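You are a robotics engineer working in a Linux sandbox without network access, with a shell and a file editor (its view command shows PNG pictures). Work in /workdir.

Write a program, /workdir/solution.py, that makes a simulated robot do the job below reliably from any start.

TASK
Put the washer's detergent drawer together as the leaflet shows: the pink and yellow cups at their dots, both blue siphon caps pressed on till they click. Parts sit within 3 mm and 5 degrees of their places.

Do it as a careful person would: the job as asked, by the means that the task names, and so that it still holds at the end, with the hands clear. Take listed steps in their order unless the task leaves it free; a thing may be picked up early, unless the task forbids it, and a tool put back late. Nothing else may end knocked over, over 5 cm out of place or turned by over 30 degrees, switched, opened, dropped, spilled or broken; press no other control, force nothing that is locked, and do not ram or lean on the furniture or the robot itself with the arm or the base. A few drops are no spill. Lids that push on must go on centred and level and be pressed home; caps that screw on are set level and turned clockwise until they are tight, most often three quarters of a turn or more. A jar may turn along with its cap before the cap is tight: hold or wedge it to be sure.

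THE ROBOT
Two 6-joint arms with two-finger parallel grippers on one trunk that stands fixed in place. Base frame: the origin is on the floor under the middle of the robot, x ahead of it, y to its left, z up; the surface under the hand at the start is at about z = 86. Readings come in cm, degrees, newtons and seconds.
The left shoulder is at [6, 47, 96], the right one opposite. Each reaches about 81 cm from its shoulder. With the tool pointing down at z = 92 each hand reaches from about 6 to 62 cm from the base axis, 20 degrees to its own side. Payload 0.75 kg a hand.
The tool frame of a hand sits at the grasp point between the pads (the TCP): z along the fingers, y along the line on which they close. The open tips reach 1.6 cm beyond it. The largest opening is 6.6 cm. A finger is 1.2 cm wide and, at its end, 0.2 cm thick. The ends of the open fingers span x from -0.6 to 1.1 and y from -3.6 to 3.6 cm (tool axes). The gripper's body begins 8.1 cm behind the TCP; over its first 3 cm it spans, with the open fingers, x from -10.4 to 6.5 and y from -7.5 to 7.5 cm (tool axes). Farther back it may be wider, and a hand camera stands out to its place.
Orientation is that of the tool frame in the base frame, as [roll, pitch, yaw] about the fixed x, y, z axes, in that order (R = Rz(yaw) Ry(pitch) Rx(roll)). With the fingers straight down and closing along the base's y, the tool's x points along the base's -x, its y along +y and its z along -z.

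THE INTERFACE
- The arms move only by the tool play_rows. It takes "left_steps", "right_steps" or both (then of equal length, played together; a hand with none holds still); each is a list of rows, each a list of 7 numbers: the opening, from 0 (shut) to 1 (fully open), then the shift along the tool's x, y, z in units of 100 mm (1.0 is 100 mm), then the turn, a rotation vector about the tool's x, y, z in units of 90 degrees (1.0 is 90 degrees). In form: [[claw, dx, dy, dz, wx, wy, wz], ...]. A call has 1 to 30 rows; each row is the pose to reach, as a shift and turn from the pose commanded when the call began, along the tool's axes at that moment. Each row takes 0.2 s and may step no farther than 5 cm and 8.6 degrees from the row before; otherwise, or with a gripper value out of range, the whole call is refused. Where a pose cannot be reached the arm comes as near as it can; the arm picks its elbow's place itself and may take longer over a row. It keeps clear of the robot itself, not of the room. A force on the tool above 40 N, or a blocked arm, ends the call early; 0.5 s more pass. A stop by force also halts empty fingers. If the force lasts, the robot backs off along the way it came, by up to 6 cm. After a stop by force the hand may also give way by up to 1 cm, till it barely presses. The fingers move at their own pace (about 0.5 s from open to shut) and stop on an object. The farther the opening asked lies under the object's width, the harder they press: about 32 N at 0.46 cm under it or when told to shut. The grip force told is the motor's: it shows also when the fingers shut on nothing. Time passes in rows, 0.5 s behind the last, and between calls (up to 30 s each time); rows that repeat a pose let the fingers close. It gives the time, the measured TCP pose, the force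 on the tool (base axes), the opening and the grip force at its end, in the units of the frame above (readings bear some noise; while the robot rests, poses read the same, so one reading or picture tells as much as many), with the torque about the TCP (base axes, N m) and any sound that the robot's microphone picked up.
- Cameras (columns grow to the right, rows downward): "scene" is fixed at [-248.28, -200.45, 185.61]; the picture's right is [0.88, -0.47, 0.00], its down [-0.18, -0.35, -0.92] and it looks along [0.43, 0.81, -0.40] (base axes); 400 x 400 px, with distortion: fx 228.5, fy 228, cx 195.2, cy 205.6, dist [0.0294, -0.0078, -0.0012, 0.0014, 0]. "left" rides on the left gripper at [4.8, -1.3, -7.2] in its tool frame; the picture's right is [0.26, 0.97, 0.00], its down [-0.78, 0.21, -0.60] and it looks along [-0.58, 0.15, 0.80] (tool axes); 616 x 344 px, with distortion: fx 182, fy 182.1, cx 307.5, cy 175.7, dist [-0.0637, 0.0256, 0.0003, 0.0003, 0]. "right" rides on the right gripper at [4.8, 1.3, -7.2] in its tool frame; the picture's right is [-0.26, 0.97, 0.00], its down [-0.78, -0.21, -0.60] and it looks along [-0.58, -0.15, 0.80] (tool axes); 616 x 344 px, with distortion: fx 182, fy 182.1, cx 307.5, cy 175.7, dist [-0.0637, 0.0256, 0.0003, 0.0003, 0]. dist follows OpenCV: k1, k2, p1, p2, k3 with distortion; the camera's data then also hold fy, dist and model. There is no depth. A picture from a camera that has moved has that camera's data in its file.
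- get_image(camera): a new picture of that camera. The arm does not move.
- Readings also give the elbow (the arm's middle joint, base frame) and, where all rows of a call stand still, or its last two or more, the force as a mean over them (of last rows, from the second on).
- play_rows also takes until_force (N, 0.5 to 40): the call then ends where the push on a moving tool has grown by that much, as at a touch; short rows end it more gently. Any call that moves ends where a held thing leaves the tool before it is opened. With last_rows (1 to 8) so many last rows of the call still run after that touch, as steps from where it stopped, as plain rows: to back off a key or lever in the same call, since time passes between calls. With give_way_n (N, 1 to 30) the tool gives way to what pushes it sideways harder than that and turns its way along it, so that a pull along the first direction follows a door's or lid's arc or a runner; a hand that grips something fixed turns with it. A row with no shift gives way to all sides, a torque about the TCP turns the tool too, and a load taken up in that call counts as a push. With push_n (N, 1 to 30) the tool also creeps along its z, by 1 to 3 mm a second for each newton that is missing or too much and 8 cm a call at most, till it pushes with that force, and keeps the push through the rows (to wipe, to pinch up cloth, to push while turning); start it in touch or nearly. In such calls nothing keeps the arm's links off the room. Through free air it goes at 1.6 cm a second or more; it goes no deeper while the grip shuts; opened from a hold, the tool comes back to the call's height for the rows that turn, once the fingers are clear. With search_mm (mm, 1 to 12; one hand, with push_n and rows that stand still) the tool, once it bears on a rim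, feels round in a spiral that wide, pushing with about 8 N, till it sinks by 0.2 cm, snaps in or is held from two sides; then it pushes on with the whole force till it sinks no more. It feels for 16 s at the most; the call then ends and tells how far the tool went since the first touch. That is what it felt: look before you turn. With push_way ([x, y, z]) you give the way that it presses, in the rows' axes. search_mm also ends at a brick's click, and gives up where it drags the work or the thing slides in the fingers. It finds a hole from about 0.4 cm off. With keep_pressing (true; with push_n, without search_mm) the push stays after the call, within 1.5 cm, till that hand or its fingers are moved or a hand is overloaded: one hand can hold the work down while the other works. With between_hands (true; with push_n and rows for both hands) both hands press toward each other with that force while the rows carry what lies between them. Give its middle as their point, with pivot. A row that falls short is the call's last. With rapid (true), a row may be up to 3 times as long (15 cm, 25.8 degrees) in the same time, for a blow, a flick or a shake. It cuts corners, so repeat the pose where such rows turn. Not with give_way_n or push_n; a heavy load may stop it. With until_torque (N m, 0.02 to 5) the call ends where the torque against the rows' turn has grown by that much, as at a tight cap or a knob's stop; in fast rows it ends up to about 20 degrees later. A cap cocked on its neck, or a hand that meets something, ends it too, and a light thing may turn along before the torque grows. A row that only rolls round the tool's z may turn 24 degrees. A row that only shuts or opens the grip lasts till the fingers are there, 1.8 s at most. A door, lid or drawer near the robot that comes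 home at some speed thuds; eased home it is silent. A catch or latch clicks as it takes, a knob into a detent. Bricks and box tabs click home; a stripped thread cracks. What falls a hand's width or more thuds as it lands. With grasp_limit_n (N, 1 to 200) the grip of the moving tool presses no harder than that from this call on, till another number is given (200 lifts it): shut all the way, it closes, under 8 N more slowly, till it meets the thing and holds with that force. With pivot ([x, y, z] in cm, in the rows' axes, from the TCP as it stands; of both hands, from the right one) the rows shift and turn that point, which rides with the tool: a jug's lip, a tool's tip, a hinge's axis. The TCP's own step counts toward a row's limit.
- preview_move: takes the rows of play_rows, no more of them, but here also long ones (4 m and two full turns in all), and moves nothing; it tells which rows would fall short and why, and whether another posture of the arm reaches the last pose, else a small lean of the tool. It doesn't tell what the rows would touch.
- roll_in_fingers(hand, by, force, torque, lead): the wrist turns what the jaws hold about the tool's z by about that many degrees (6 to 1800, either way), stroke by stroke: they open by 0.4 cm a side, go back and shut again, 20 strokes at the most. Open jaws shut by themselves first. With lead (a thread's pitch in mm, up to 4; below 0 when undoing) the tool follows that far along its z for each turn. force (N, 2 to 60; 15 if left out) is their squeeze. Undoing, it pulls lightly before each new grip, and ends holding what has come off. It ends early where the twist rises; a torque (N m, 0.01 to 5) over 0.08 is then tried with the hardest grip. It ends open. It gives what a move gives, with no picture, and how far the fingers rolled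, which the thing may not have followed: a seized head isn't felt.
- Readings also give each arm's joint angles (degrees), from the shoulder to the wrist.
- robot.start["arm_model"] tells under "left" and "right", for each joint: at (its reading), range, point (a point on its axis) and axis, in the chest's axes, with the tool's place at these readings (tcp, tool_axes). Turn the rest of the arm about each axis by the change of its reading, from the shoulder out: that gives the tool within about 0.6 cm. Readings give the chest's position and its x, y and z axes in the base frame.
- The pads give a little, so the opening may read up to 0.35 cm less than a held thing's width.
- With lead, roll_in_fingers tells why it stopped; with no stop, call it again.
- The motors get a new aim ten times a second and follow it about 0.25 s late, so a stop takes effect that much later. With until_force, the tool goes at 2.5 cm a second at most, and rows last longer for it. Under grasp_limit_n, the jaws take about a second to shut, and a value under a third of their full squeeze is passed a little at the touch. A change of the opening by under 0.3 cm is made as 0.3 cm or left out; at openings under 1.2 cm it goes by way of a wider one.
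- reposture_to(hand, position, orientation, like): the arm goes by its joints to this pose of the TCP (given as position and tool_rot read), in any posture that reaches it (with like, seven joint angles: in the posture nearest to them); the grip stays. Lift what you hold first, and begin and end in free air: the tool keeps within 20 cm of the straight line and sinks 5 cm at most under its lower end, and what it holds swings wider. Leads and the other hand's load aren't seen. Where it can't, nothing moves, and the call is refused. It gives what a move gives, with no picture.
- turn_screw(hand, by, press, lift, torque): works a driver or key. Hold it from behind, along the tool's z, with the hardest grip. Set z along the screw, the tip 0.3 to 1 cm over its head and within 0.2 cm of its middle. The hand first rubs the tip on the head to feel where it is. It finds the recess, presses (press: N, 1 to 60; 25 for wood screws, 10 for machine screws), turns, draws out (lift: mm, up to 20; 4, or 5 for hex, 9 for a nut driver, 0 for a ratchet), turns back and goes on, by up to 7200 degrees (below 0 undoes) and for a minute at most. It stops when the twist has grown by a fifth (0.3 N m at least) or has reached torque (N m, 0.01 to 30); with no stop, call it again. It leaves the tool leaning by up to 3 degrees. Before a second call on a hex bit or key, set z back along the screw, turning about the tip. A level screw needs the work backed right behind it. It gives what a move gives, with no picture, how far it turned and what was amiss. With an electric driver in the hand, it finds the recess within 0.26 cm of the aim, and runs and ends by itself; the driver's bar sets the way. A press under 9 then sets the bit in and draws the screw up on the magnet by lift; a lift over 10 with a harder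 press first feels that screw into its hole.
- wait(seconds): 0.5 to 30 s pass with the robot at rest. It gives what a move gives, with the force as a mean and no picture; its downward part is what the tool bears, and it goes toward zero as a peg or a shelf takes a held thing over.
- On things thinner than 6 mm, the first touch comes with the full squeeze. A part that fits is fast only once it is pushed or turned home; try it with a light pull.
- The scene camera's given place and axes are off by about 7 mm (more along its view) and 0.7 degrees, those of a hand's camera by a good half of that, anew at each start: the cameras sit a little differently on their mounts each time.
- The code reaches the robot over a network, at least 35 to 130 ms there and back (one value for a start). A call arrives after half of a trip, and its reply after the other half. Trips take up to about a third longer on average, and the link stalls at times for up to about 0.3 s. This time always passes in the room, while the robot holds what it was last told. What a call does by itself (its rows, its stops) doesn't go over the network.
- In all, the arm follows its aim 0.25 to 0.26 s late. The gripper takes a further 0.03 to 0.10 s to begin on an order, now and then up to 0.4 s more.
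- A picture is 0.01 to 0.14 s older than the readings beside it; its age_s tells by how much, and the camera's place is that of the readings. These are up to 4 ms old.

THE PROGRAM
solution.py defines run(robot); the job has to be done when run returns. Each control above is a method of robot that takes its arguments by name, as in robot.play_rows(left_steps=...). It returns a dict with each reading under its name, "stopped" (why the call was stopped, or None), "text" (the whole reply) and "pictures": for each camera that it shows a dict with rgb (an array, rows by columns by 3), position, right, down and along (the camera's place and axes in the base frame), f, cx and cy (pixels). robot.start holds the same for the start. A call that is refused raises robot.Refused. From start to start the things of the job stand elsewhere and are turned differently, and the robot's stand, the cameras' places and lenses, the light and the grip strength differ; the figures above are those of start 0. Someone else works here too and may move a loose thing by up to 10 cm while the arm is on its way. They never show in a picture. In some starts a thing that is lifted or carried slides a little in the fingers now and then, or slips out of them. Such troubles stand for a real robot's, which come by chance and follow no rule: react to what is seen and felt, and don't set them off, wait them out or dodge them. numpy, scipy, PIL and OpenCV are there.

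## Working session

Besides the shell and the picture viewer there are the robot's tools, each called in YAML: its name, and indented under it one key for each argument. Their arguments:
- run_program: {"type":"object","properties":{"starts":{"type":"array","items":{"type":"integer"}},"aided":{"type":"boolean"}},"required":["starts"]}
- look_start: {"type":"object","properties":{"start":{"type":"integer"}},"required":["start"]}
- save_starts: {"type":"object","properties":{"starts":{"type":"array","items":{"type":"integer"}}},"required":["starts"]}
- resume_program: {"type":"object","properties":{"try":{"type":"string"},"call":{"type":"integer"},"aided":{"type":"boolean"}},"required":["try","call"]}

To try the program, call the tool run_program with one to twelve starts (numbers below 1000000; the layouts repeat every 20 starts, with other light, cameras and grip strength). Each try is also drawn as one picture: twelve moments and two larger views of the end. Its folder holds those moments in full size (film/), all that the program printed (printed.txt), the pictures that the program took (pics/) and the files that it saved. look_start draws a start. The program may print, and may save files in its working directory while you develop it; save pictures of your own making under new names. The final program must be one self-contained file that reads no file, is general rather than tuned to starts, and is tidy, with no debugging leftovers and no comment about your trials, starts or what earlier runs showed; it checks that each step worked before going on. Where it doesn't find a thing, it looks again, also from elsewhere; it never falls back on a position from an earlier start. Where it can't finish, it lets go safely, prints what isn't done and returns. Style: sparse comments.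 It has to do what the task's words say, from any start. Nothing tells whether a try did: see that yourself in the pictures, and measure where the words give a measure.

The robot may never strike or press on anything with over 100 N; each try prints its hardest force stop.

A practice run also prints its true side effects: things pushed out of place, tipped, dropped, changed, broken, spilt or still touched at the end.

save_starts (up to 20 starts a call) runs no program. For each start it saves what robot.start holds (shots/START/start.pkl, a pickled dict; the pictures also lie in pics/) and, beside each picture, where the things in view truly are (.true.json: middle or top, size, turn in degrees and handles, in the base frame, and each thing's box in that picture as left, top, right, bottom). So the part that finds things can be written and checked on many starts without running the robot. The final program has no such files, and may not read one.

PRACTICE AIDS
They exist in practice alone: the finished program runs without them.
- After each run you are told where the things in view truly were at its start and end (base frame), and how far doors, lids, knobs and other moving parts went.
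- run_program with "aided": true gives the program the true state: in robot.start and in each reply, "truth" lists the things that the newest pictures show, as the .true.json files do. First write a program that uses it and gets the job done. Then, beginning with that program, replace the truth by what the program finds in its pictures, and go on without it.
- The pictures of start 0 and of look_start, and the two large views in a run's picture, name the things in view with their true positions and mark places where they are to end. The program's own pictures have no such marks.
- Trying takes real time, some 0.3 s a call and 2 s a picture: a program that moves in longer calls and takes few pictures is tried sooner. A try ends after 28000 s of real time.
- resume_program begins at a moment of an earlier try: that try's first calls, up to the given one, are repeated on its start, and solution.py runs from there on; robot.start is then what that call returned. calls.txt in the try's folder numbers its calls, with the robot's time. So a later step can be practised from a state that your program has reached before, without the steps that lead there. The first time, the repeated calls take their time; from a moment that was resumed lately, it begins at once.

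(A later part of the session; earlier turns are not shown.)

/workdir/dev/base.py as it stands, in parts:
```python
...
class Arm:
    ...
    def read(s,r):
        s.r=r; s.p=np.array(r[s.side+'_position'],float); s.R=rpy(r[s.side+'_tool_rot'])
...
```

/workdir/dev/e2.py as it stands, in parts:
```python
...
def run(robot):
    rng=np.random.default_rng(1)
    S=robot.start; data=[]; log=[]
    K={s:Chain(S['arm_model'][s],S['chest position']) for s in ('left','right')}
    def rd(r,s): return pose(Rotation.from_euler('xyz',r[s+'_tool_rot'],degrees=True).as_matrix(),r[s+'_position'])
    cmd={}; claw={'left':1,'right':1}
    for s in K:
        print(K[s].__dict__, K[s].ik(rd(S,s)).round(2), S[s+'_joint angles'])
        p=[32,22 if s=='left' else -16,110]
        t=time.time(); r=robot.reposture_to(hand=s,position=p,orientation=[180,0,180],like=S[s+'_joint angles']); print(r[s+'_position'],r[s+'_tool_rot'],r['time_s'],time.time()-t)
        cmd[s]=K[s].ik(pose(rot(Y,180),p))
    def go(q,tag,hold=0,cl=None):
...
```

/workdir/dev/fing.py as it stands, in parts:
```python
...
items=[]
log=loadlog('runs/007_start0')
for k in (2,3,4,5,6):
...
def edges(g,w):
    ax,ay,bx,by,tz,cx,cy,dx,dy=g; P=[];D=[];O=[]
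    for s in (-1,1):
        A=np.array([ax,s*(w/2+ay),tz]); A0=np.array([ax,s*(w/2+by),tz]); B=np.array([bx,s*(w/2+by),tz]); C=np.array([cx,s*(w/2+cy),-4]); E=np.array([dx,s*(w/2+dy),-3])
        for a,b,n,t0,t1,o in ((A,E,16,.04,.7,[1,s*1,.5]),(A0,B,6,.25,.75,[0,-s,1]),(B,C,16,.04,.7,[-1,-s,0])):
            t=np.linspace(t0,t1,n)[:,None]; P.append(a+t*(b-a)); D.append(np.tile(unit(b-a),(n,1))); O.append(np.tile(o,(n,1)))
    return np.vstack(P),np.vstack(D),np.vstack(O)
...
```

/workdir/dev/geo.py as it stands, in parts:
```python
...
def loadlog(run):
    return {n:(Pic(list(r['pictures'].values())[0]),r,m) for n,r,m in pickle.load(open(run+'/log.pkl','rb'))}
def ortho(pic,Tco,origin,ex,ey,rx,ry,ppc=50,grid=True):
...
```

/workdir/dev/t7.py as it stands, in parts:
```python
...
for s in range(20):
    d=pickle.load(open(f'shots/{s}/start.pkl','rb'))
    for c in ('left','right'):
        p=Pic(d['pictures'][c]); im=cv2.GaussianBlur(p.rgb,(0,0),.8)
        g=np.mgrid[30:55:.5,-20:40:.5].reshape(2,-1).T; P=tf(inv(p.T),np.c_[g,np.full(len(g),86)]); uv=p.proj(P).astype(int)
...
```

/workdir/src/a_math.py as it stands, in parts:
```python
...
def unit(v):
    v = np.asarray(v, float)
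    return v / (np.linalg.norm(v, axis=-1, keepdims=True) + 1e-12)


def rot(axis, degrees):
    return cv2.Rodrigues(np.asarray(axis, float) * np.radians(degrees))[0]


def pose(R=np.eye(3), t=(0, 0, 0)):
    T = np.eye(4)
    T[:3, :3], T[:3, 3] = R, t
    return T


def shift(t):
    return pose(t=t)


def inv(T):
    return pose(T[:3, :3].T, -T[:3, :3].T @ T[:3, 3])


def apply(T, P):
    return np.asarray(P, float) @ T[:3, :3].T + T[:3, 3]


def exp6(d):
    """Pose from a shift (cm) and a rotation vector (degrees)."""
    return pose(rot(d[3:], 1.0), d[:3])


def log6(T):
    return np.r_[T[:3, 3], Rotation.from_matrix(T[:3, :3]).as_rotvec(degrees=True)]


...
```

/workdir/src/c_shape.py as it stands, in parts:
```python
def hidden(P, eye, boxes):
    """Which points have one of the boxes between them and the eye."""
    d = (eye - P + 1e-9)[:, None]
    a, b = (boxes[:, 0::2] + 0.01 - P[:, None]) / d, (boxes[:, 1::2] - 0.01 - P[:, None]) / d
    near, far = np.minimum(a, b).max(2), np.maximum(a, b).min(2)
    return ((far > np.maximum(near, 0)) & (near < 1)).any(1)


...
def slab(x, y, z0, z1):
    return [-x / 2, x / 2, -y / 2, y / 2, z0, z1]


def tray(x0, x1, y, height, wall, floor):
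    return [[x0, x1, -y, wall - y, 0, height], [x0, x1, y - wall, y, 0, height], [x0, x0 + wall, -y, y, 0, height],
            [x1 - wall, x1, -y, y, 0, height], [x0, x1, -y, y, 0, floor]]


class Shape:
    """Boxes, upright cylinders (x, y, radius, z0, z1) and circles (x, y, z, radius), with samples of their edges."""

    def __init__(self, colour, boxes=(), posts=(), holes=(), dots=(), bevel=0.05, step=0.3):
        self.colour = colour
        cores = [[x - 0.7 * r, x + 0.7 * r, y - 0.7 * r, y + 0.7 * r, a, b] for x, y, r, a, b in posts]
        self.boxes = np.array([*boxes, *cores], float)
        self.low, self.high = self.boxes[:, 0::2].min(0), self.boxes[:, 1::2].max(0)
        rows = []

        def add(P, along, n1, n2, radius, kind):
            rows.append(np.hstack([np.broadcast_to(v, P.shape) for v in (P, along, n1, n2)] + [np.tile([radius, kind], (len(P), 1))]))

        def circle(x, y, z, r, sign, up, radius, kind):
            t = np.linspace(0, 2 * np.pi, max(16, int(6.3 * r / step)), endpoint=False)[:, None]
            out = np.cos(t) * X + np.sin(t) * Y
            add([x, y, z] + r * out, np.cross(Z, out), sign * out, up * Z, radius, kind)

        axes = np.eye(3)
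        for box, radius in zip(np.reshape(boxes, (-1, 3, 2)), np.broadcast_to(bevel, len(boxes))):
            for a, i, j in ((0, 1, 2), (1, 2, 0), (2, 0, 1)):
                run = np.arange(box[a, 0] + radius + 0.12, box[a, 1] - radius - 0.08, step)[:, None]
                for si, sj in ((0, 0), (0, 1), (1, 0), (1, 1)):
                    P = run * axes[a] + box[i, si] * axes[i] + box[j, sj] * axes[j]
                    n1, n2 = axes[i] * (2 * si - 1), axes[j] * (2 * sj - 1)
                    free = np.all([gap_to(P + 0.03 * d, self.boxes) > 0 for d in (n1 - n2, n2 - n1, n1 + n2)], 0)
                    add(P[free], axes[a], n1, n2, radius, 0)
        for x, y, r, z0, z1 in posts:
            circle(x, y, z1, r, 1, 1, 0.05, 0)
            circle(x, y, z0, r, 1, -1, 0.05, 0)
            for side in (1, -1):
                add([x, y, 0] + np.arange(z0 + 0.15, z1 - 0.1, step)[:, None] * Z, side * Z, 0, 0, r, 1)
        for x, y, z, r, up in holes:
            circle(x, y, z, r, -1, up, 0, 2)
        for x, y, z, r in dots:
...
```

View /workdir/dev/v.png

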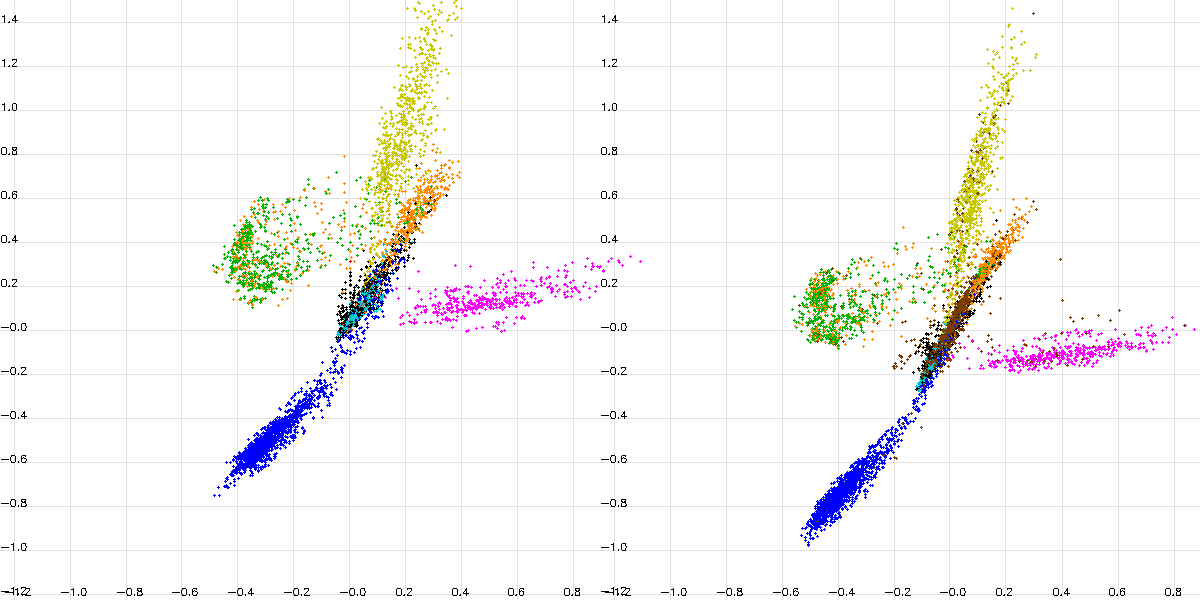

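```bash
cd /workdir && cat > src/d_view.py <<'E'


def ramp(x, low, high):
    return np.clip((x - low) / (high - low), 0, 1)


class View:
    """One picture of a hand camera."""

    def __init__(self, picture):
        self.rgb = picture['rgb']
        self.size = np.array(self.rgb.shape[1::-1])
        self.focal = np.array([picture['f'], picture['fy']])
        self.centre = np.array([picture['cx'], picture['cy']])
        self.dist = picture['dist']
        self.smooth = cv2.GaussianBlur(self.rgb.astype(np.float32), (0, 0), 0.6)
        self.free = np.ones(self.rgb.shape[:2], np.float32)
        r, g, b = np.log(cv2.GaussianBlur(self.smooth, (0, 0), 0.6) + 4).transpose(2, 0, 1)
        red, warm = r - g, (r + g) / 2 - b
        self.tone = {'pink': ramp(red - 0.5 * warm, 0.08, 0.2),
                     'yellow': ramp(warm - 2 * red, 0.15, 0.35) * ramp(red, -0.12, -0.02),
                     'green': ramp(-red, 0.12, 0.25) * ramp(warm, -0.05, 0.08),
                     'blue': ramp(-warm, 0.12, 0.3)}
        plain = 1 - np.max(list(self.tone.values()), 0)
        tint, upper = warm + 0.4 * red, slice(0, self.size[1] * 2 // 5)
        wood = np.clip(np.percentile(tint[upper], 65), 0.14, 0.42)
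        self.tone['dark'] = ramp(g - np.percentile(g[upper], 70), -0.35, -0.8)
        self.tone['pale'] = plain * ramp(tint, 0.85 * wood, 0.45 * wood)
        self.tone['brown'] = plain * ramp(tint, wood + 0.05, wood + 0.2)

    def project(self, P):
        x, y = (P[..., k] / np.maximum(P[..., 2], 0.3) for k in (0, 1))
        k1, k2, p1, p2 = self.dist[:4]
        r = np.minimum(x * x + y * y, 6)
        g = 1 + r * (k1 + k2 * r)
        uv = np.stack([x * g + 2 * p1 * x * y + p2 * (r + 2 * x * x), y * g + p1 * (r + 2 * y * y) + 2 * p2 * x * y], -1)
        return uv * self.focal + self.centre

    def cover(self, hulls):
        """Mask what the given convex point sets, in the camera's frame, hide."""
        for P in hulls:
            P = (P[:, None, None] + (P[None, :, None] - P[:, None, None]) * np.linspace(0, 0.5, 6)[:, None]).reshape(-1, 3)
            cv2.fillConvexPoly(self.free, cv2.convexHull(self.project(P[P[:, 2] > 0.5]).round().astype(np.int32)), 0)
        self.free = cv2.erode(self.free, np.ones((5, 5), np.uint8))

    @staticmethod
    def pick(image, uv):
        uv = uv.astype(np.float32)
        return cv2.remap(image, uv[..., 0], uv[..., 1], cv2.INTER_LINEAR, borderMode=cv2.BORDER_CONSTANT)

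    def open_at(self, uv):
        return (self.pick(self.free, uv) > 0.99) & (np.abs(uv - self.size / 2) < self.size / 2 - 4).all(-1)

    def edges_across(self, uv, normal, sort, colour, reach):
        """Strength of the edges along each normal, every half pixel, and their exact offsets."""
        s = np.arange(-reach - 1, reach + 1.1, 0.5)
        line = uv[:, None] + s[:, None] * normal[:, None]
        aside = normal[:, None, ::-1] * [1.2, -1.2]
        values = sum(self.pick(self.smooth, line + k * aside) for k in (-1, 0, 1)) / 3
        step = (values[:, 2:] - values[:, :-2]) / (values[:, 1:-1].mean(2, keepdims=True) + 25)
        light = step.mean(2)
        hue = np.linalg.norm(step - light[..., None], axis=2)
        darker = (sort == RIM) & (colour in ('pale', 'pink', 'yellow', 'green'))
        light = np.where(darker[:, None] & (light > 0), 0.4 * light, light)
        light = np.where((colour == 'dark') & (light < 0), 0, light)
        size = np.hypot(np.where(sort[:, None] == DOT, 0, light), 2 * hue * (colour != 'dark'))
        a, b, c = size[:, :-2], size[:, 1:-1], size[:, 2:]
        line = line[:, 2:-2]
        inner = self.pick(self.tone[colour], line - 1.5 * normal[:, None])
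        outer = self.pick(self.tone[colour], line + 1.5 * normal[:, None])
        match = np.where(sort[:, None] == OUTLINE, inner * (1 - 0.35 * outer), inner)
        floor = 0.45 if colour in ('pale', 'brown') else 0.1
        strength = (b >= a) * (b > c) * b * b / (b * b + 0.03 ** 2) * (floor + (1 - floor) * match) * self.open_at(line)
        return strength, s[2:-2] + 0.25 * (a - c) / np.minimum(a - 2 * b + c, -1e-6) * (strength > 0)


class Sighting:
    """The edges of a shape in a view, round an assumed pose."""

    def __init__(self, view, shape, T, screens=()):
        P, along, out, sort, index = shape.outline(inv(T)[:3, 3])
        C = apply(T, P)
        uv = view.project(C)
        tangent = view.project(apply(T, P + 0.02 * along)) - uv
        keep = view.open_at(uv[None])[0] & (C[:, 2] > 2) & (np.linalg.norm(tangent, axis=1) > 0.03)
        for S, boxes in screens:
            keep[keep] &= ~hidden(apply(inv(S), C[keep]), inv(S)[:3, 3], boxes)
        P, C, out, self.uv, self.sort, self.index = P[keep], C[keep], out[keep], uv[keep], sort[keep], index[keep]
        normal = unit(tangent[keep][:, ::-1] * [1, -1])
        self.normal = normal * np.where(((view.project(apply(T, P + 0.02 * out)) - self.uv) * normal).sum(1) < 0, -1, 1)[:, None]
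        slope = np.stack([((view.project(C + 0.01 * T[:3, k]) - self.uv) * self.normal).sum(1) / 0.01 for k in range(3)], 1)
        self.J = np.hstack([slope, np.radians(np.cross(P, slope))])
        self.weight = np.minimum(np.linalg.norm(tangent[keep], axis=1) / 0.02 / 8, 1) * np.where(self.sort == CREASE, 0.4, 1)
        self.view, self.colour, self.count = view, shape.colour, len(P)

    def scan(self, reach):
        self.reach = reach
        self.strength, self.offset = self.view.edges_across(self.uv, self.normal, self.sort, self.colour, reach)

    def search(self, mean, cov, rng):
        """The change of pose that lays most of the outline on edges, by sampling from coarse to fine."""
        share, prior = self.weight / self.weight.sum(), np.linalg.inv(cov)
        bend, rows = self.J.T @ (share[:, None] * self.J), np.arange(self.count)
        trust = min(80, 0.8 * self.weight.sum())
        trials = np.vstack([mean, np.zeros(6), rng.multivariate_normal(mean, 1.5 * cov, 800)])
        for blur in [b for b in (5, 3.5, 2.4) if b < self.reach / 3] + [1.7, 1.2, 0.9, 0.7]:
            bell = np.exp(-0.5 * (np.arange(-int(5 * blur), int(5 * blur) + 1) / (2 * blur)) ** 2)
            padded = np.pad(self.strength, ((0, 0), (len(bell) // 2,) * 2))
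            field = np.max([v * padded[:, k:k + self.strength.shape[1]] for k, v in enumerate(bell)], 0)
            field[:, [0, -1]] = 0
            at = np.clip(2 * (trials @ self.J.T + self.reach) + 0.5, 0, field.shape[1] - 1).astype(int)
            score = trust * field[rows, at] @ share - 0.5 * (((trials - mean) @ prior) * (trials - mean)).sum(1)
            best = trials[np.argsort(-score)[:50]]
            spread = np.linalg.inv(prior + 12 * bend / blur ** 2)
            trials = np.vstack([best, np.repeat(best, 10, 0) + rng.multivariate_normal(np.zeros(6), (spread + spread.T) / 2, 500)])
        return best[0]

    def settle(self, mean, cov):
        """Robust least squares on the nearest edges: the change, the picture's information on it, the share of edges met."""
        prior, d = np.linalg.inv(cov), np.zeros(6)
        for width in (1.2, 1.0, 0.8, 0.7, 0.7):
            miss = self.offset - (self.J @ d)[:, None]
            pull = self.strength * np.exp(-0.5 * (miss / width) ** 2)
            nearest = np.arange(self.count), pull.argmax(1)
            w = self.weight * pull[nearest]
            H = self.J.T @ (w[:, None] * self.J)
            g = self.J.T @ (w * self.offset[nearest])
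            d = np.linalg.solve(H + prior, g + prior @ mean)
        self.met = pull[nearest]
        return d, H, g, w.sum() / self.weight.sum()


def fit(view, shape, T0, cov, screens=(), rng=np.random.default_rng(0)):
    """Fit a shape near T0. Gives the pose, the picture's information and pull there, and how well the edges agree."""
    T, cov = T0, (cov + cov.T) / 2 + 1e-8 * np.eye(6)
    seen = Sighting(view, shape, T, screens)
    if seen.count < 12:
        return None
    reach = int(np.clip(2.8 * np.sqrt(np.percentile(((seen.J @ cov) * seen.J).sum(1), 85)), 5, 45))
    for stage in ([reach, 8] if reach > 12 else [reach]) + [0, 0]:
        mean = log6(inv(T) @ T0)
        seen.scan(stage or 3)
        if stage:
            d = seen.search(mean, cov, rng)
        else:
            d, H, g, quality = seen.settle(mean, cov)
            found = T, H, g, quality, seen
        T = T @ exp6(d)
        seen = Sighting(view, shape, T, screens)
        if seen.count < 12:
            return None
    return found
E
cat > dev/lib.py <<'E'
import glob,pickle,json,sys,os,time
for f in sorted(glob.glob('/workdir/src/*.py')): exec(compile(open(f).read(),f,'exec'))
np.set_printoptions(precision=3,suppress=True,linewidth=200)
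def campose(p):
    R=np.array([p['right'],p['down'],p['along']]).T; u,_,v=np.linalg.svd(R); return pose(u@v,p['position'])
def toolpose(r,s): return pose(Rotation.from_euler('xyz',r[s+'_tool_rot'],degrees=True).as_matrix(),r[s+'_position'])
def oldlog(run):
    out={}
    for n,r,m in pickle.load(open(run+'/log.pkl','rb')):
        (s,p),=r['pictures'].items(); v=View(p); v.T=campose(p); v.side=s; v.tool=toolpose(m,s); v.width=m[s+'_width']; v.lens=inv(v.tool)@v.T; out[n]=v
    return out
def big(v,sc=3,gamma=1): return cv2.resize(((v.rgb[...,::-1]/255.)**gamma*255).astype(np.uint8),None,fx=sc,fy=sc,interpolation=cv2.INTER_CUBIC)
def dots(im,uv,sc=3,col=(0,0,255),r=0):
    for k,u in enumerate((np.asarray(uv)+.5)*sc-.5):
        if abs(u).max()<1e4: cv2.circle(im,(int(round(u[0])),int(round(u[1]))),r,col if np.ndim(col)==1 else tuple(map(int,col[k])),-1)
    return im
def overlay(v,seen,sc=3,im=None,r=1):
    im=big(v,sc) if im is None else im
    m=getattr(seen,'met',np.ones(seen.count))
    return dots(im,seen.uv,sc,np.where((m>.25)[:,None],[0,200,0],[0,0,255]),r)
def crop(im,c,w,h):
    im=cv2.copyMakeBorder(im,h,h,w,w,0); x,y=int(np.clip(c[0],0,im.shape[1]-2*w))+w-w//2,int(np.clip(c[1],0,im.shape[0]-2*h))+h-h//2; return im[y:y+h,x:x+w].copy()
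def sheet(ims,nc,name='/workdir/dev/v.png',labels=None):
    ims=list(ims)
    for im,l in zip(ims,labels or []): cv2.putText(im,str(l),(3,13),0,.45,(0,0,0),3); cv2.putText(im,str(l),(3,13),0,.45,(0,255,255),1)
    while len(ims)%nc: ims.append(ims[0]*0)
    cv2.imwrite(name,np.vstack([np.hstack(ims[i:i+nc]) for i in range(0,len(ims),nc)]))
E
cat > dev/fing2.py <<'E'
exec(open('dev/lib.py').read())
from scipy.optimize import least_squares
items=[]
for s in (1,9,16):
    for n,v in oldlog(f'runs/008_start{s}').items():
        if v.width>1: items.append((v.side[0]+str(s),v))
for n,v in oldlog('runs/007_start0').items():
    if n in ('cl3','cl4','cl5','cl6'): items.append(('l0',v))
for s in range(1,20):
    d=pickle.load(open(f'shots/{s}/start.pkl','rb'))
    for c in ('left','right'):
        v=View(d['pictures'][c]); v.lens=inv(toolpose(d,c))@campose(d['pictures'][c]); v.width=d[c+'_width']; items.append((c[0]+str(s),v))
par=dict(ax=.8,ay=.3,bx=-.15,by=.01,cx=-2.15,cy=.3,ex=1.73,ey=2.32,tz=1.6)
class F:
    colour='dark'
    def __init__(s,p,w):
        P=[];D=[];O=[]
        for g in (-1,1):
            A=np.array([p['ax'],g*(w/2+p['ay']),p['tz']]); B=np.array([p['bx'],g*(w/2+p['by']),p['tz']]); C=np.array([p['cx'],g*(w/2+p['cy']),-4]); E=np.array([p['ex'],g*(w/2+p['ey']),-3]); A0=np.array([p['ax'],g*(w/2+p['by']),p['tz']])
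            for a,b,n,t0,t1,o in ((A,E,20,.04,.6,[1,g,.5]),(A0,B,6,.2,.8,[0,-g,1]),(B,C,24,.04,.75,[-1,-g,0])):
                if n==6 and w<4.5: continue
                if n==24 and w<4.5: continue
                t=np.linspace(t0,t1,n)[:,None]; P.append(a+t*(b-a)); D.append(np.tile(unit(b-a),(n,1))); O.append(np.tile(o,(n,1)))
        s.P,s.D,s.O=map(np.vstack,(P,D,O))
    def outline(s,eye): return s.P,s.D,s.O,np.zeros(len(s.P),int),np.arange(len(s.P))
keys=sorted({k for k,v in items}); off={k:np.zeros(6) for k in keys}
cov=np.diag([.4,.4,.4,.3,.3,.3])**2
def C(v,d): return inv(v.lens@exp6(d))
for k,v in items:
    if v.width>6.4:
        r=fit(v,F(par,v.width),inv(v.lens),cov); off[k]=log6(inv(v.lens)@inv(r[0]))
for R in (8,6,4,3,2,2):
    obs=[]
    for k,v in items:
        sn=Sighting(v,F(par,v.width),C(v,off[k])); sn.scan(R); pull=sn.strength*np.exp(-.5*(sn.offset/(R*.6))**2); i=np.arange(sn.count),pull.argmax(1)
        obs.append((sn.index,sn.uv+sn.offset[i][:,None]*sn.normal,sn.normal,sn.strength[i]))
    names=list(par); n=len(names)
    def res(x):
        p=dict(zip(names,x)); out=[]
        for (k,v),(ix,q,nn,w) in zip(items,obs):
            r=((v.project(apply(C(v,x[n+6*keys.index(k):][:6]),F(p,v.width).P[ix]))-q)*nn).sum(1)*w; c=max(.4,R/6)
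            out.append(np.sign(r)*c*np.sqrt(np.log1p((r/c)**2)))
        return np.concatenate(out+[(x[n:].reshape(-1,6)*[1,1,1,1.5,1.5,1.5]).ravel(),[(p['tz']-1.6)*100]])
    sol=least_squares(res,np.r_[list(par.values()),np.concatenate([off[k] for k in keys])],max_nfev=4); par=dict(zip(names,sol.x)); off={k:sol.x[n+6*i:][:6] for i,k in enumerate(keys)}
    print(R,np.median(np.abs(sol.fun)).round(3),{k:round(float(x),3) for k,x in par.items()})
o=np.array([off[k] for k in keys]); print(o.mean(0),o.std(0),np.abs(o).max(0))
pickle.dump((par,off),open('dev/fing.pkl','wb'))
ims=[]
for k,v in items[10:20]+items[-2:]:
    ims.append(dots(big(v,2,.6),v.project(apply(C(v,off[k]),F(par,v.width).P)),2,r=1)[200:520,370:870])
sheet(ims,3)
E
time python3 dev/fing2.py
```

```text
8 0.18 {'ax': 0.822, 'ay': 0.189, 'bx': -0.002, 'by': 0.014, 'cx': -1.955, 'cy': 0.541, 'ex': 1.773, 'ey': 2.102, 'tz': 1.601}
6 0.15 {'ax': 0.842, 'ay': 0.277, 'bx': -0.06, 'by': 0.017, 'cx': -2.021, 'cy': 0.538, 'ex': 1.82, 'ey': 2.12, 'tz': 1.6}
4 0.143 {'ax': 0.842, 'ay': 0.263, 'bx': -0.066, 'by': 0.018, 'cx': -2.026, 'cy': 0.537, 'ex': 1.809, 'ey': 2.135, 'tz': 1.6}
3 0.143 {'ax': 0.84, 'ay': 0.263, 'bx': -0.066, 'by': 0.016, 'cx': -2.026, 'cy': 0.536, 'ex': 1.808, 'ey': 2.134, 'tz': 1.6}
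2 0.137 {'ax': 0.839, 'ay': 0.264, 'bx': -0.065, 'by': 0.013, 'cx': -2.027, 'cy': 0.534, 'ex': 1.807, 'ey': 2.136, 'tz': 1.6}
2 0.139 {'ax': 0.839, 'ay': 0.263, 'bx': -0.066, 'by': 0.014, 'cx': -2.027, 'cy': 0.533, 'ex': 1.808, 'ey': 2.135, 'tz': 1.6}
[ 0.015 -0.022 -0.006 -0.001  0.063  0.01 ] [0.253 0.255 0.449 0.198 0.244 0.272] [0.538 0.563 1.227 0.402 0.58  0.596]
real	1m26.241s
user	1m26.773s
sys	0m1.324s
```

View /workdir/dev/v.png

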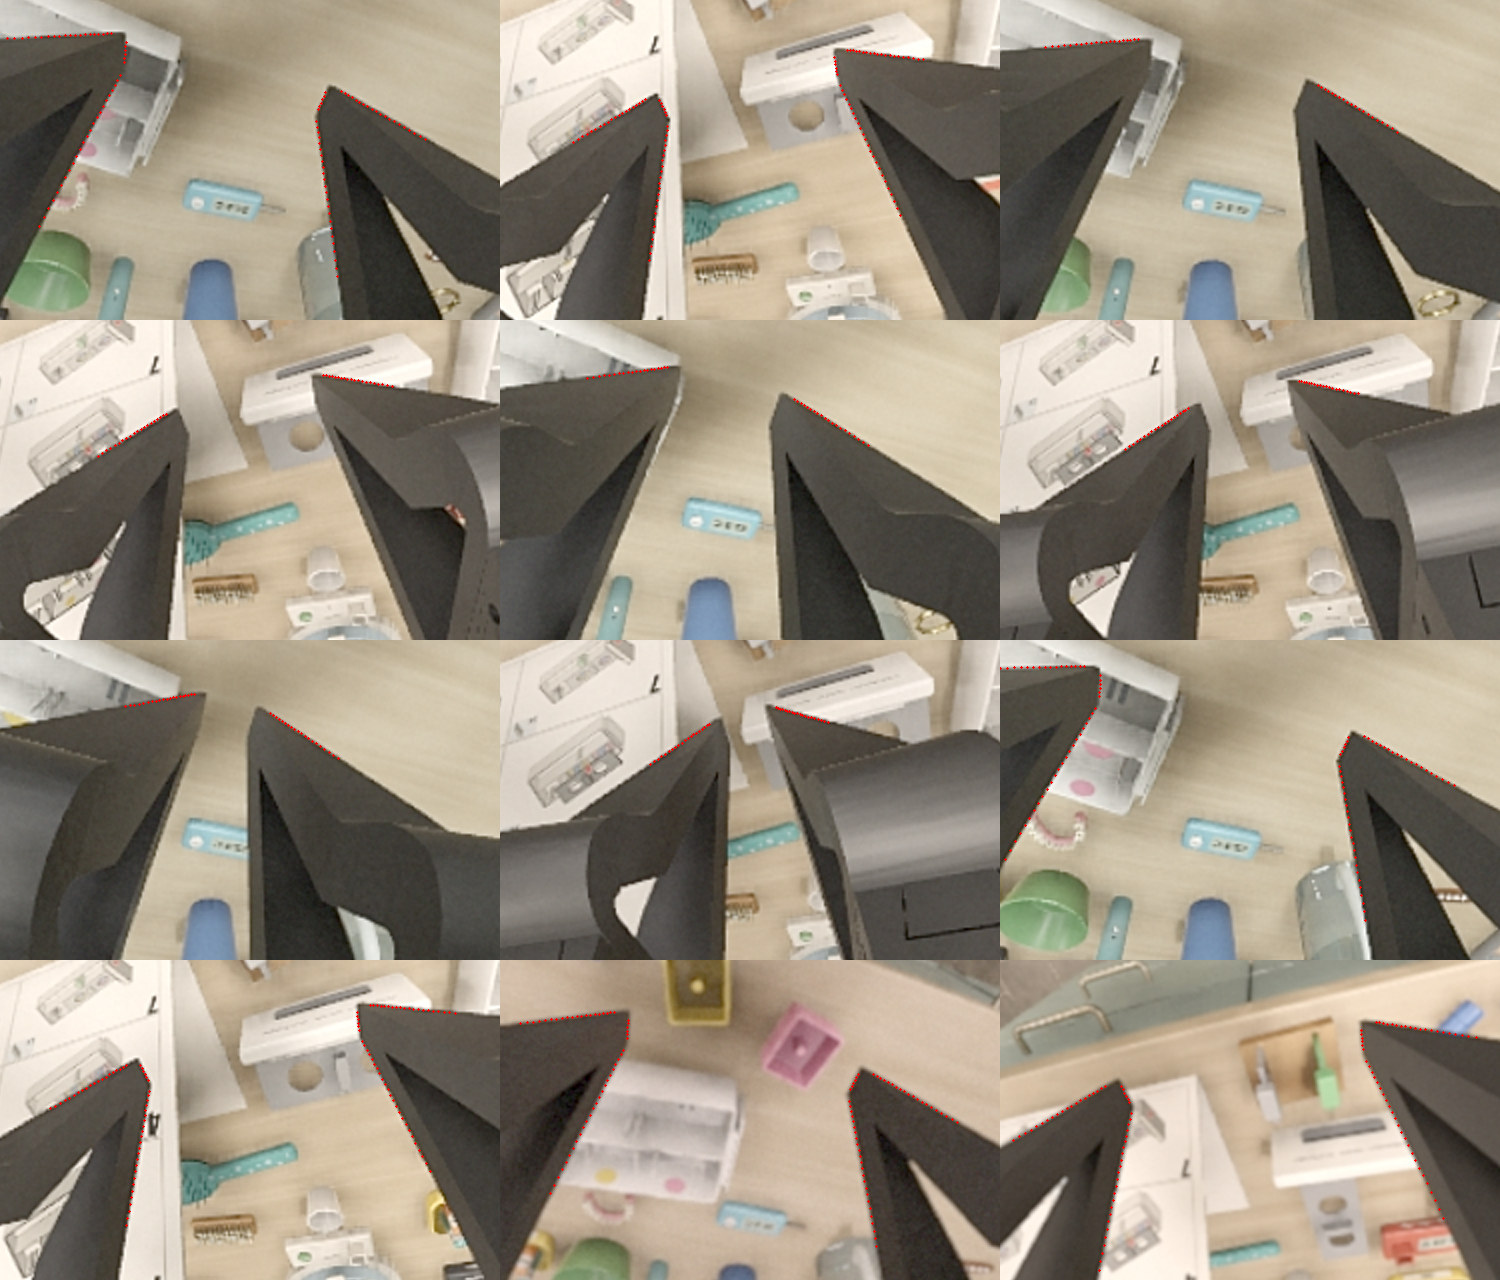

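```bash
cd /workdir && cat > src/e_hand.py <<'E'


class Fingers:
    """The two fingers at an opening, in the tool frame: their outline, and hulls round what they hide."""
    colour = 'dark'
    PAD = np.array([0.39, 0, 1.6])

    def __init__(self, width):
        P, along, out, self.hulls = [], [], [], []
        for side in (-1, 1):
            def at(*points):
                return (np.array(points) + [0, width / 2, 0]) * [1, side, 1]
            near, heel, tip, far, root = at([0.84, 0.26, 1.6], [1.81, 2.14, -3], [0.84, 0, 1.6], [-0.07, 0.01, 1.6], [-2.03, 0.53, -4])
            for a, b, n, t0, t1, way in ((near, heel, 30, 0.04, 0.6, [1, side, 0.5]), (tip, far, 8, 0.2, 0.8, [0, -side, 1]),
                                         (far, root, 30, 0.04, 0.75, [-1, -side, 0])):
                P.append(a + np.linspace(t0, t1, n)[:, None] * (b - a))
                along.append(np.tile(unit(b - a), (n, 1)))
                out.append(np.tile(way, (n, 1)))
            self.hulls.append(np.vstack([near, tip, far, at([-2.9, 0.6, -6.5], [2.4, 3.3, -5.8], [2.0, 0.3, -4], [-2.9, 3.3, -6.5])]))
            self.hulls.append(at(*[[x, y, z] for y in (0.55, 3.5) for x, z in ((2.05, -3.3), (3.2, -4.7), (3.3, -6), (-1, -8), (0, -3.5))]))
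        self.edges = np.vstack(P), np.vstack(along), np.vstack(out)

    def outline(self, eye):
        n = len(self.edges[0])
        return *self.edges, np.full(n, OUTLINE), np.arange(n)
E
cat > dev/t8.py <<'E'
exec(open('dev/lib.py').read())
par,off=pickle.load(open('dev/fing.pkl','rb'))
L=oldlog('runs/008_start9')
def tri(obs):
    A=0;b=0
    for n,uv in obs:
        v=L[n]; T=v.lens@exp6(off['l9']); q=cv2.undistortPoints(np.array([[uv]],float),np.array([[v.focal[0],0,v.centre[0]],[0,v.focal[1],v.centre[1]],[0,0,1]]),v.dist)[0,0]
        d=unit(T[:3,:3]@np.r_[q,1]); o=T[:3,3]-[0,v.width/2,0]; M=np.eye(3)-np.outer(d,d); A=A+M; b=b+M@o
    return np.linalg.solve(A,b)
print(tri([('left0.4',(382.1,196.7)),('left0',(327.1,185))]),tri([('left0.4',(409.2,196.3)),('left0',(343.8,184.2))]),tri([('left0.4',(440,250)),('left0',(360,232))]))
ims=[]
for n in ('left1','left0.6','left0.4','left0.2','left0','right0.2'):
    v=L[n]; T=inv(v.lens@exp6(off[n[0]+'9'])); v.cover([apply(T,h) for h in Fingers(v.width).hulls])
    im=big(v,1,.6); im[(v.free>0)&(cv2.erode(v.free,np.ones((3,3)))==0)]=(0,0,255); ims.append(im)
sheet(ims,2)
E
python3 dev/t8.py
```

```text
[ 2.185  0.441 -4.165] [ 2.721  0.523 -4.71 ] [ 2.651  0.608 -5.713]
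```

View /workdir/dev/v.png

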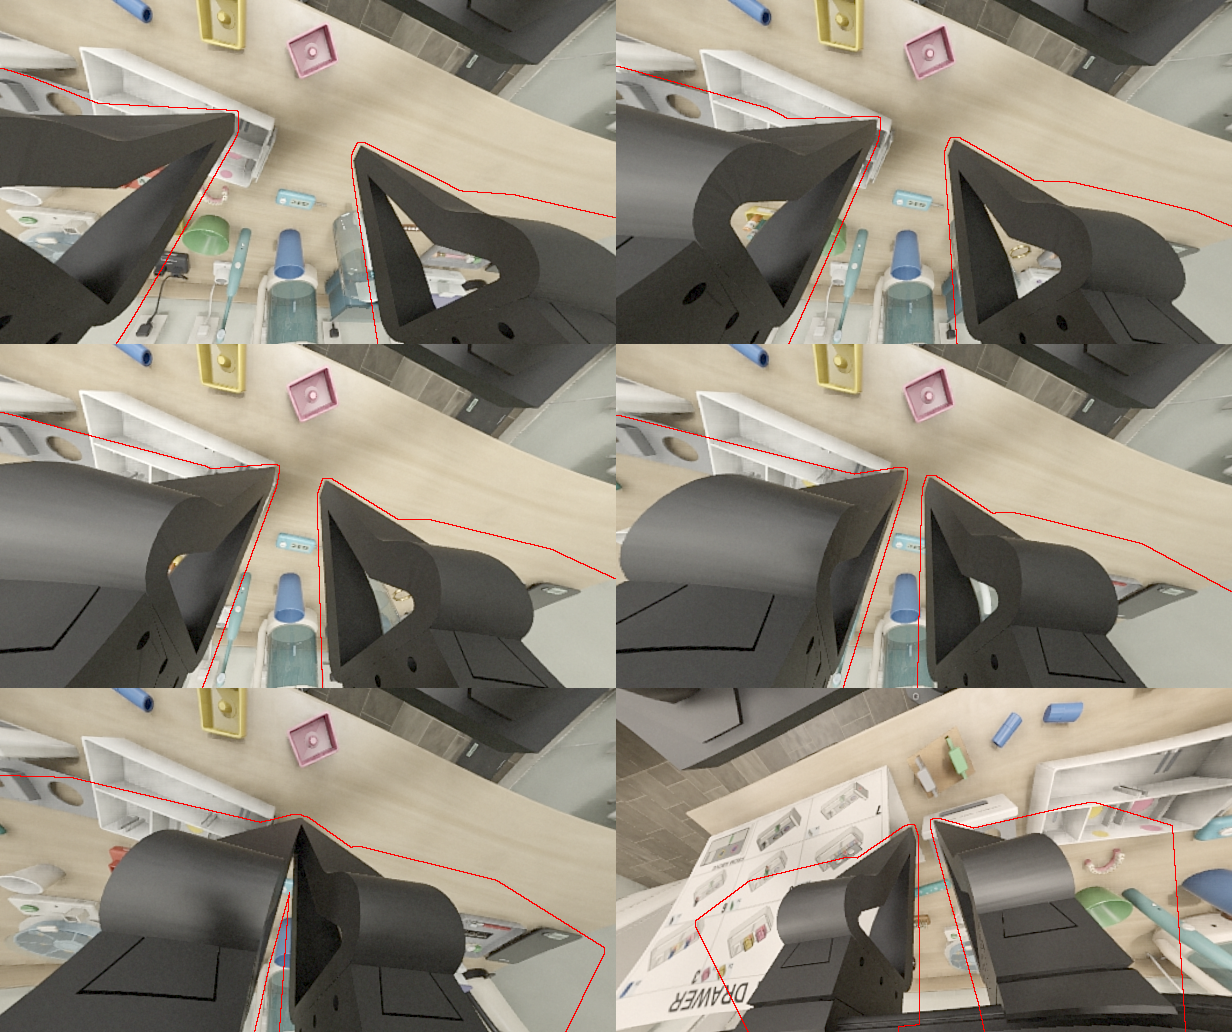

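```bash
cd /workdir && python3 - <<'E'
s=open('src/e_hand.py').read()
s=s.replace("at([-2.9, 0.6, -6.5], [2.4, 3.3, -5.8], [2.0, 0.3, -4], [-2.9, 3.3, -6.5])","at([-2.9, 0.7, -6.5], [2.1, 2.7, -4.4], [2.1, 0.4, -4.2], [-2.9, 2.7, -6.5])")
s=s.replace("for y in (0.55, 3.5) for x, z in ((2.05, -3.3), (3.2, -4.7), (3.3, -6), (-1, -8), (0, -3.5))","for y in (0.45, 2.8) for x, z in ((2.2, -4.1), (2.8, -4.7), (2.9, -5.5), (1.5, -7.5), (-3, -7))")
open('src/e_hand.py','w').write(s)
E
cat > dev/meas.py <<'E'
exec(open('dev/lib.py').read())
from scipy.optimize import least_squares
_,OFF=pickle.load(open('dev/fing.pkl','rb'))
def masked(L,key):
    for v in L.values():
        k=v.side[0]+str(key); v.mount=exp6(OFF[k]) if k in OFF else np.eye(4)
        T=inv(v.lens@v.mount); v.cover([apply(T,h) for h in Fingers(v.width).hulls]); v.T=v.T@v.mount
    return L
def measure(views,Ts,make,par,free,rounds=4,screens=None):
    """alternate: sightings with current shape, then joint linear solve for poses and dimensions"""
    par=dict(par); screens=screens or [()]*len(views)
    for it in range(rounds):
        sh=make(par); seen=[]; rows=[]; n=len(free)
        Hs=np.zeros((n+6*len(views),)*2); gs=np.zeros(len(Hs))
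        var=[make({**par,k:par[k]+.002}) for k in free]
        for i,(v,T) in enumerate(zip(views,Ts)):
            sn=Sighting(v,sh,T,[(T@S,b) for S,b in screens[i]]); R=4 if it<rounds-2 else 2; sn.scan(R); seen.append(sn)
            P=sh.edges[sn.index,:3]; Jd=np.zeros((sn.count,n))
            for k,s2 in enumerate(var):
                if len(s2.edges)==len(sh.edges): dP=s2.edges[sn.index,:3]-P; dP+= (s2.edges[sn.index,12]-sh.edges[sn.index,12])[:,None]*0
                else:
                    from scipy.spatial import cKDTree
                    dP=s2.edges[cKDTree(s2.edges[:,:12]).query(sh.edges[sn.index,:12])[1],:3]-P
                Jd[:,k]=(sn.J[:,:3]*dP).sum(1)/.002
                if len(s2.edges)==len(sh.edges): Jd[:,k]+=(sh.edges[sn.index,13]==1)*(s2.edges[sn.index,12]-sh.edges[sn.index,12])/.002*np.linalg.norm(sn.J[:,:3],axis=1)
            rows.append(np.hstack([Jd,sn.J]))
        x=np.zeros(len(Hs))
        for wd in (R*.6,R*.4,.8,.7):
            Hs[:]=np.diag(np.r_[[30]*n,[3,3,3,.2,.2,.2]*len(views)]); gs[:]=0
            for i,(sn,J) in enumerate(zip(seen,rows)):
                ix=np.r_[:n,n+6*i:n+6*i+6]; pull=sn.strength*np.exp(-.5*((sn.offset-(J@x[ix])[:,None])/wd)**2); k=np.arange(sn.count),pull.argmax(1); w=pull[k]*sn.weight; sn.met=pull[k]
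                Hs[np.ix_(ix,ix)]+=J.T@(w[:,None]*J); gs[ix]+=J.T@(w*sn.offset[k])
            x=np.linalg.solve(Hs,gs)
        for k,d in zip(free,x): par[k]+=d
        Ts=[T@exp6(x[n+6*i:][:6]) for i,T in enumerate(Ts)]
    sd=np.sqrt(np.diag(np.linalg.inv(Hs)))[:n]
    print({k:f'{par[k]:.2f}~{s:.2f}' for k,s in zip(free,sd)},[round(float(np.average(s.met,weights=s.weight)),2) for s in seen])
    return par,Ts,seen
def show(views,seen,nc=3,w=500,h=400,sc=4,labels=None):
    sheet([crop(overlay(v,s,sc),np.median(s.uv,0)*sc,w,h) for v,s in zip(views,seen)],nc,labels=labels)
def start(views,W,sh,sig=(1.2,1.2,.6,2,2,3)):
    out=[]
    for v in views:
        r=fit(v,sh,inv(v.T)@W,np.diag(np.square(sig))); out.append(r[0] if r else inv(v.T)@W)
    return out
def at(x,y,yaw,z=86): return pose(rot(Z,yaw),(x,y,z))
E
cat > dev/m1.py <<'E'
exec(open('dev/meas.py').read())
L=masked(oldlog('runs/005_start0'),0)
def cup(col):
    return lambda p: Shape(col,tray(-p['a'],p['a'],p['b'],3.4,p['w'],p['f']),posts=[(0,0,p['r'],p['f'],p['h'])],bevel=.08,step=.2)
par=dict(a=2.3,b=2.8,w=.28,f=.3,r=.45,h=2.2)
V=[];S=[]
for col,W,names in (('pink',at(34.9,24.5,176),['pink','yellow']),('yellow',at(33.2,16.6,-88),['pink','yellow','cap'])):
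    views=[L[n] for n in names]; t=time.time(); Ts=start(views,W,cup(col)(par)); print(time.time()-t)
    p,Ts,seen=measure(views,Ts,cup(col),par,['w','r','h','a']); V+=views; S+=seen
show(V,seen=S)
E
python3 dev/m1.py
```

```text
0.3283841609954834
{'w': '0.38~0.01', 'r': '0.37~0.02', 'h': '2.68~0.13', 'a': '2.32~0.01'} [0.73, 0.73]
0.22730016708374023
{'w': '0.32~0.01', 'r': '0.53~0.01', 'h': '2.51~0.04', 'a': '2.33~0.01'} [0.59, 0.6, 0.54]
```

View /workdir/dev/v.png

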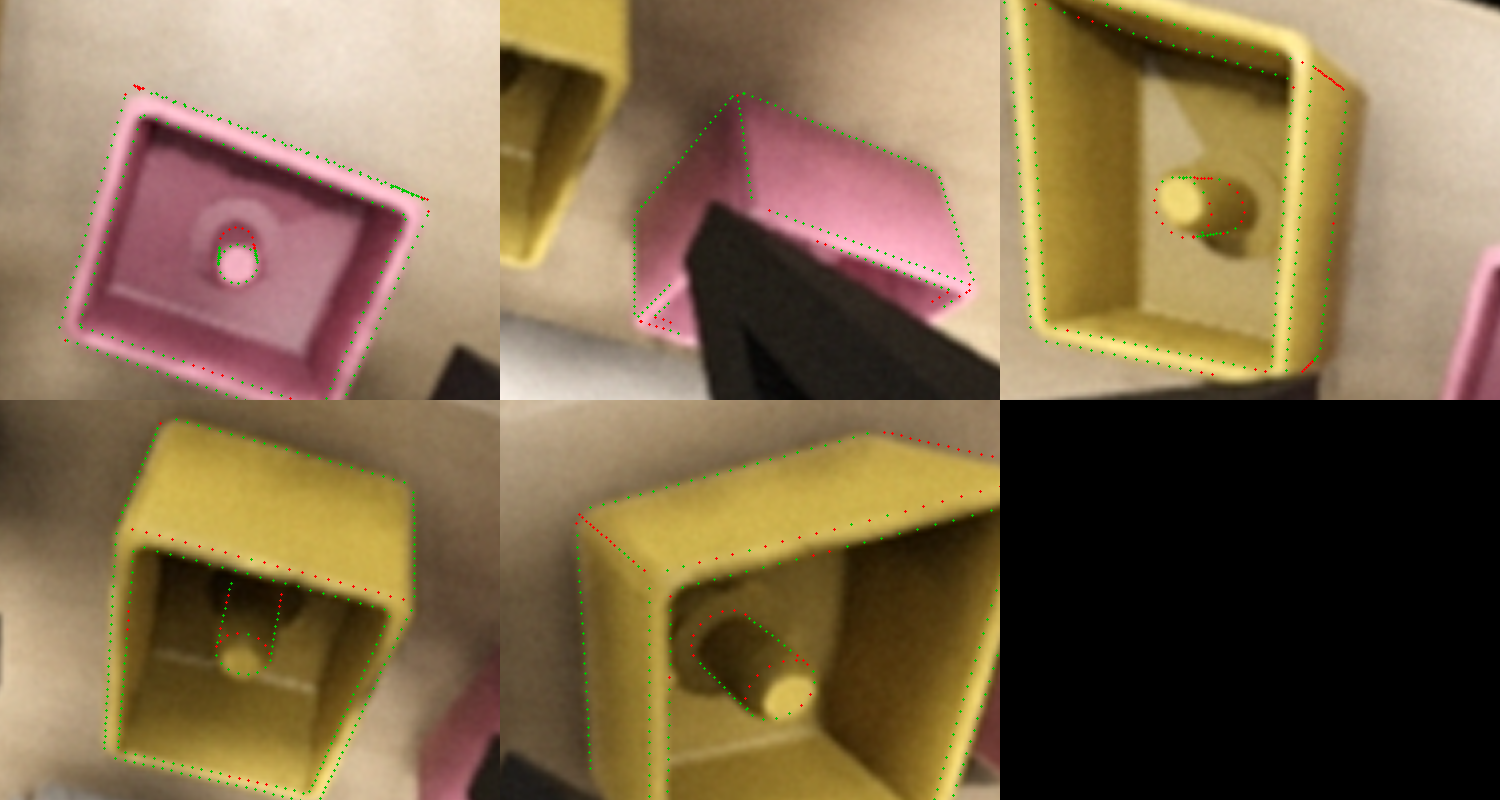

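```bash
cd /workdir && python3 - <<'E'
s=open('src/c_shape.py').read()
s=s.replace("dots=(), bevel=0.05, step=0.3)","dots=(), bevel=0.05, corner=0, step=0.3)")
s=s.replace("add(P[free], axes[a], n1, n2, radius, 0)","add(P[free], axes[a], n1, n2, max(radius, corner * (a == 2)), 0)")
open('src/c_shape.py','w').write(s)
E
cat > dev/m2.py <<'E'
exec(open('dev/meas.py').read())
L=masked(oldlog('runs/005_start0'),0)
V=[];S=[]
B=at(35.3,-13.7,-114)
def plate(col,w):
    return lambda p: Shape(col,[slab(p['t'],p['w'],0,p['h']),slab(p['tx'],p['ty'],p['z0'],5.9)],bevel=[.03,.1],step=.2)
views=[L[n] for n in ('blk','blk2','blk3')]
blk=Shape('brown',[slab(8,6.6,0,1.7)])
Tb=start(views,B,blk,(1.5,1.5,.8,3,3,3))
for col,w,x in (('green',5.3,-2.3),('pale',5.6,2.3)):
    par=dict(t=.4,w=w,h=4.8,tx=1.4,ty=3,z0=4.4); off=shift((x,0,.5))
    Ts=[fit(v,plate(col,w)(par),T@off,np.diag(np.square([.3,.3,.3,2,2,2])),[(T,np.array([slab(8,6.6,0,1.7)]))])[0] for v,T in zip(views,Tb)]
    p,Ts,seen=measure(views,Ts,plate(col,w),par,['t','h','ty','z0'],screens=[[(inv(off),np.array([slab(8,6.6,0,1.7)]))]]*3); V+=views; S+=seen
    print([log6(inv(a)@b).round(2) for a,b in zip(Tb,Ts)])
def cover(p): return Shape('pale',[slab(15.7,6.2,p['z0'],p['z1']),[p['fx']-p['t']/2,p['fx']+p['t']/2,-p['l']/2,p['l']/2,p['z1'],2.4]],holes=[(p['x0'],0,p['z1'],p['r'],1),(p['x1'],0,p['z1'],p['r'],1)],bevel=.04,step=.25)
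par=dict(z0=.6,z1=.85,fx=0,t=1.1,l=3,x0=-3.5,x1=3.5,r=1.6)
views=[L[n] for n in ('cov1','cov2','cov3')]
Ts=start(views,at(52.3,-8.6,-95),cover(par),(1.5,1.5,.8,3,3,3))
p,Ts,seen=measure(views,Ts,cover,par,['z1','fx','t','l','x0','x1','r']); V+=views; S+=seen
show(V,S,h=420)
E
python3 dev/m2.py
```

```text
{'t': '0.44~0.02', 'h': '4.48~0.05', 'ty': '2.76~0.03', 'z0': '4.58~0.05'} [0.67, 0.82, 0.61]
[array([-2.52,  0.1 ,  0.52,  2.81,  3.13, -0.72]), array([-2.61,  0.07,  0.33, -0.09,  1.77, -0.59]), array([-2.21,  0.13,  0.48,  0.37, -0.58,  0.21])]
{'t': '0.44~0.02', 'h': '4.46~0.05', 'ty': '2.79~0.03', 'z0': '4.52~0.05'} [0.68, 0.72, 0.61]
[array([ 2.41,  0.08,  0.2 ,  2.4 , -0.58, -0.23]), array([ 2.14,  0.06,  0.53,  0.21,  1.67, -0.6 ]), array([ 2.6 ,  0.31,  0.23,  1.32, -1.09,  1.02])]
{'z1': '0.63~0.00', 'fx': '0.07~0.03', 't': '1.13~0.03', 'l': '3.25~0.08', 'x0': '-3.48~0.03', 'x1': '3.50~0.02', 'r': '1.65~0.01'} [0.78, 0.8, 0.76]
```

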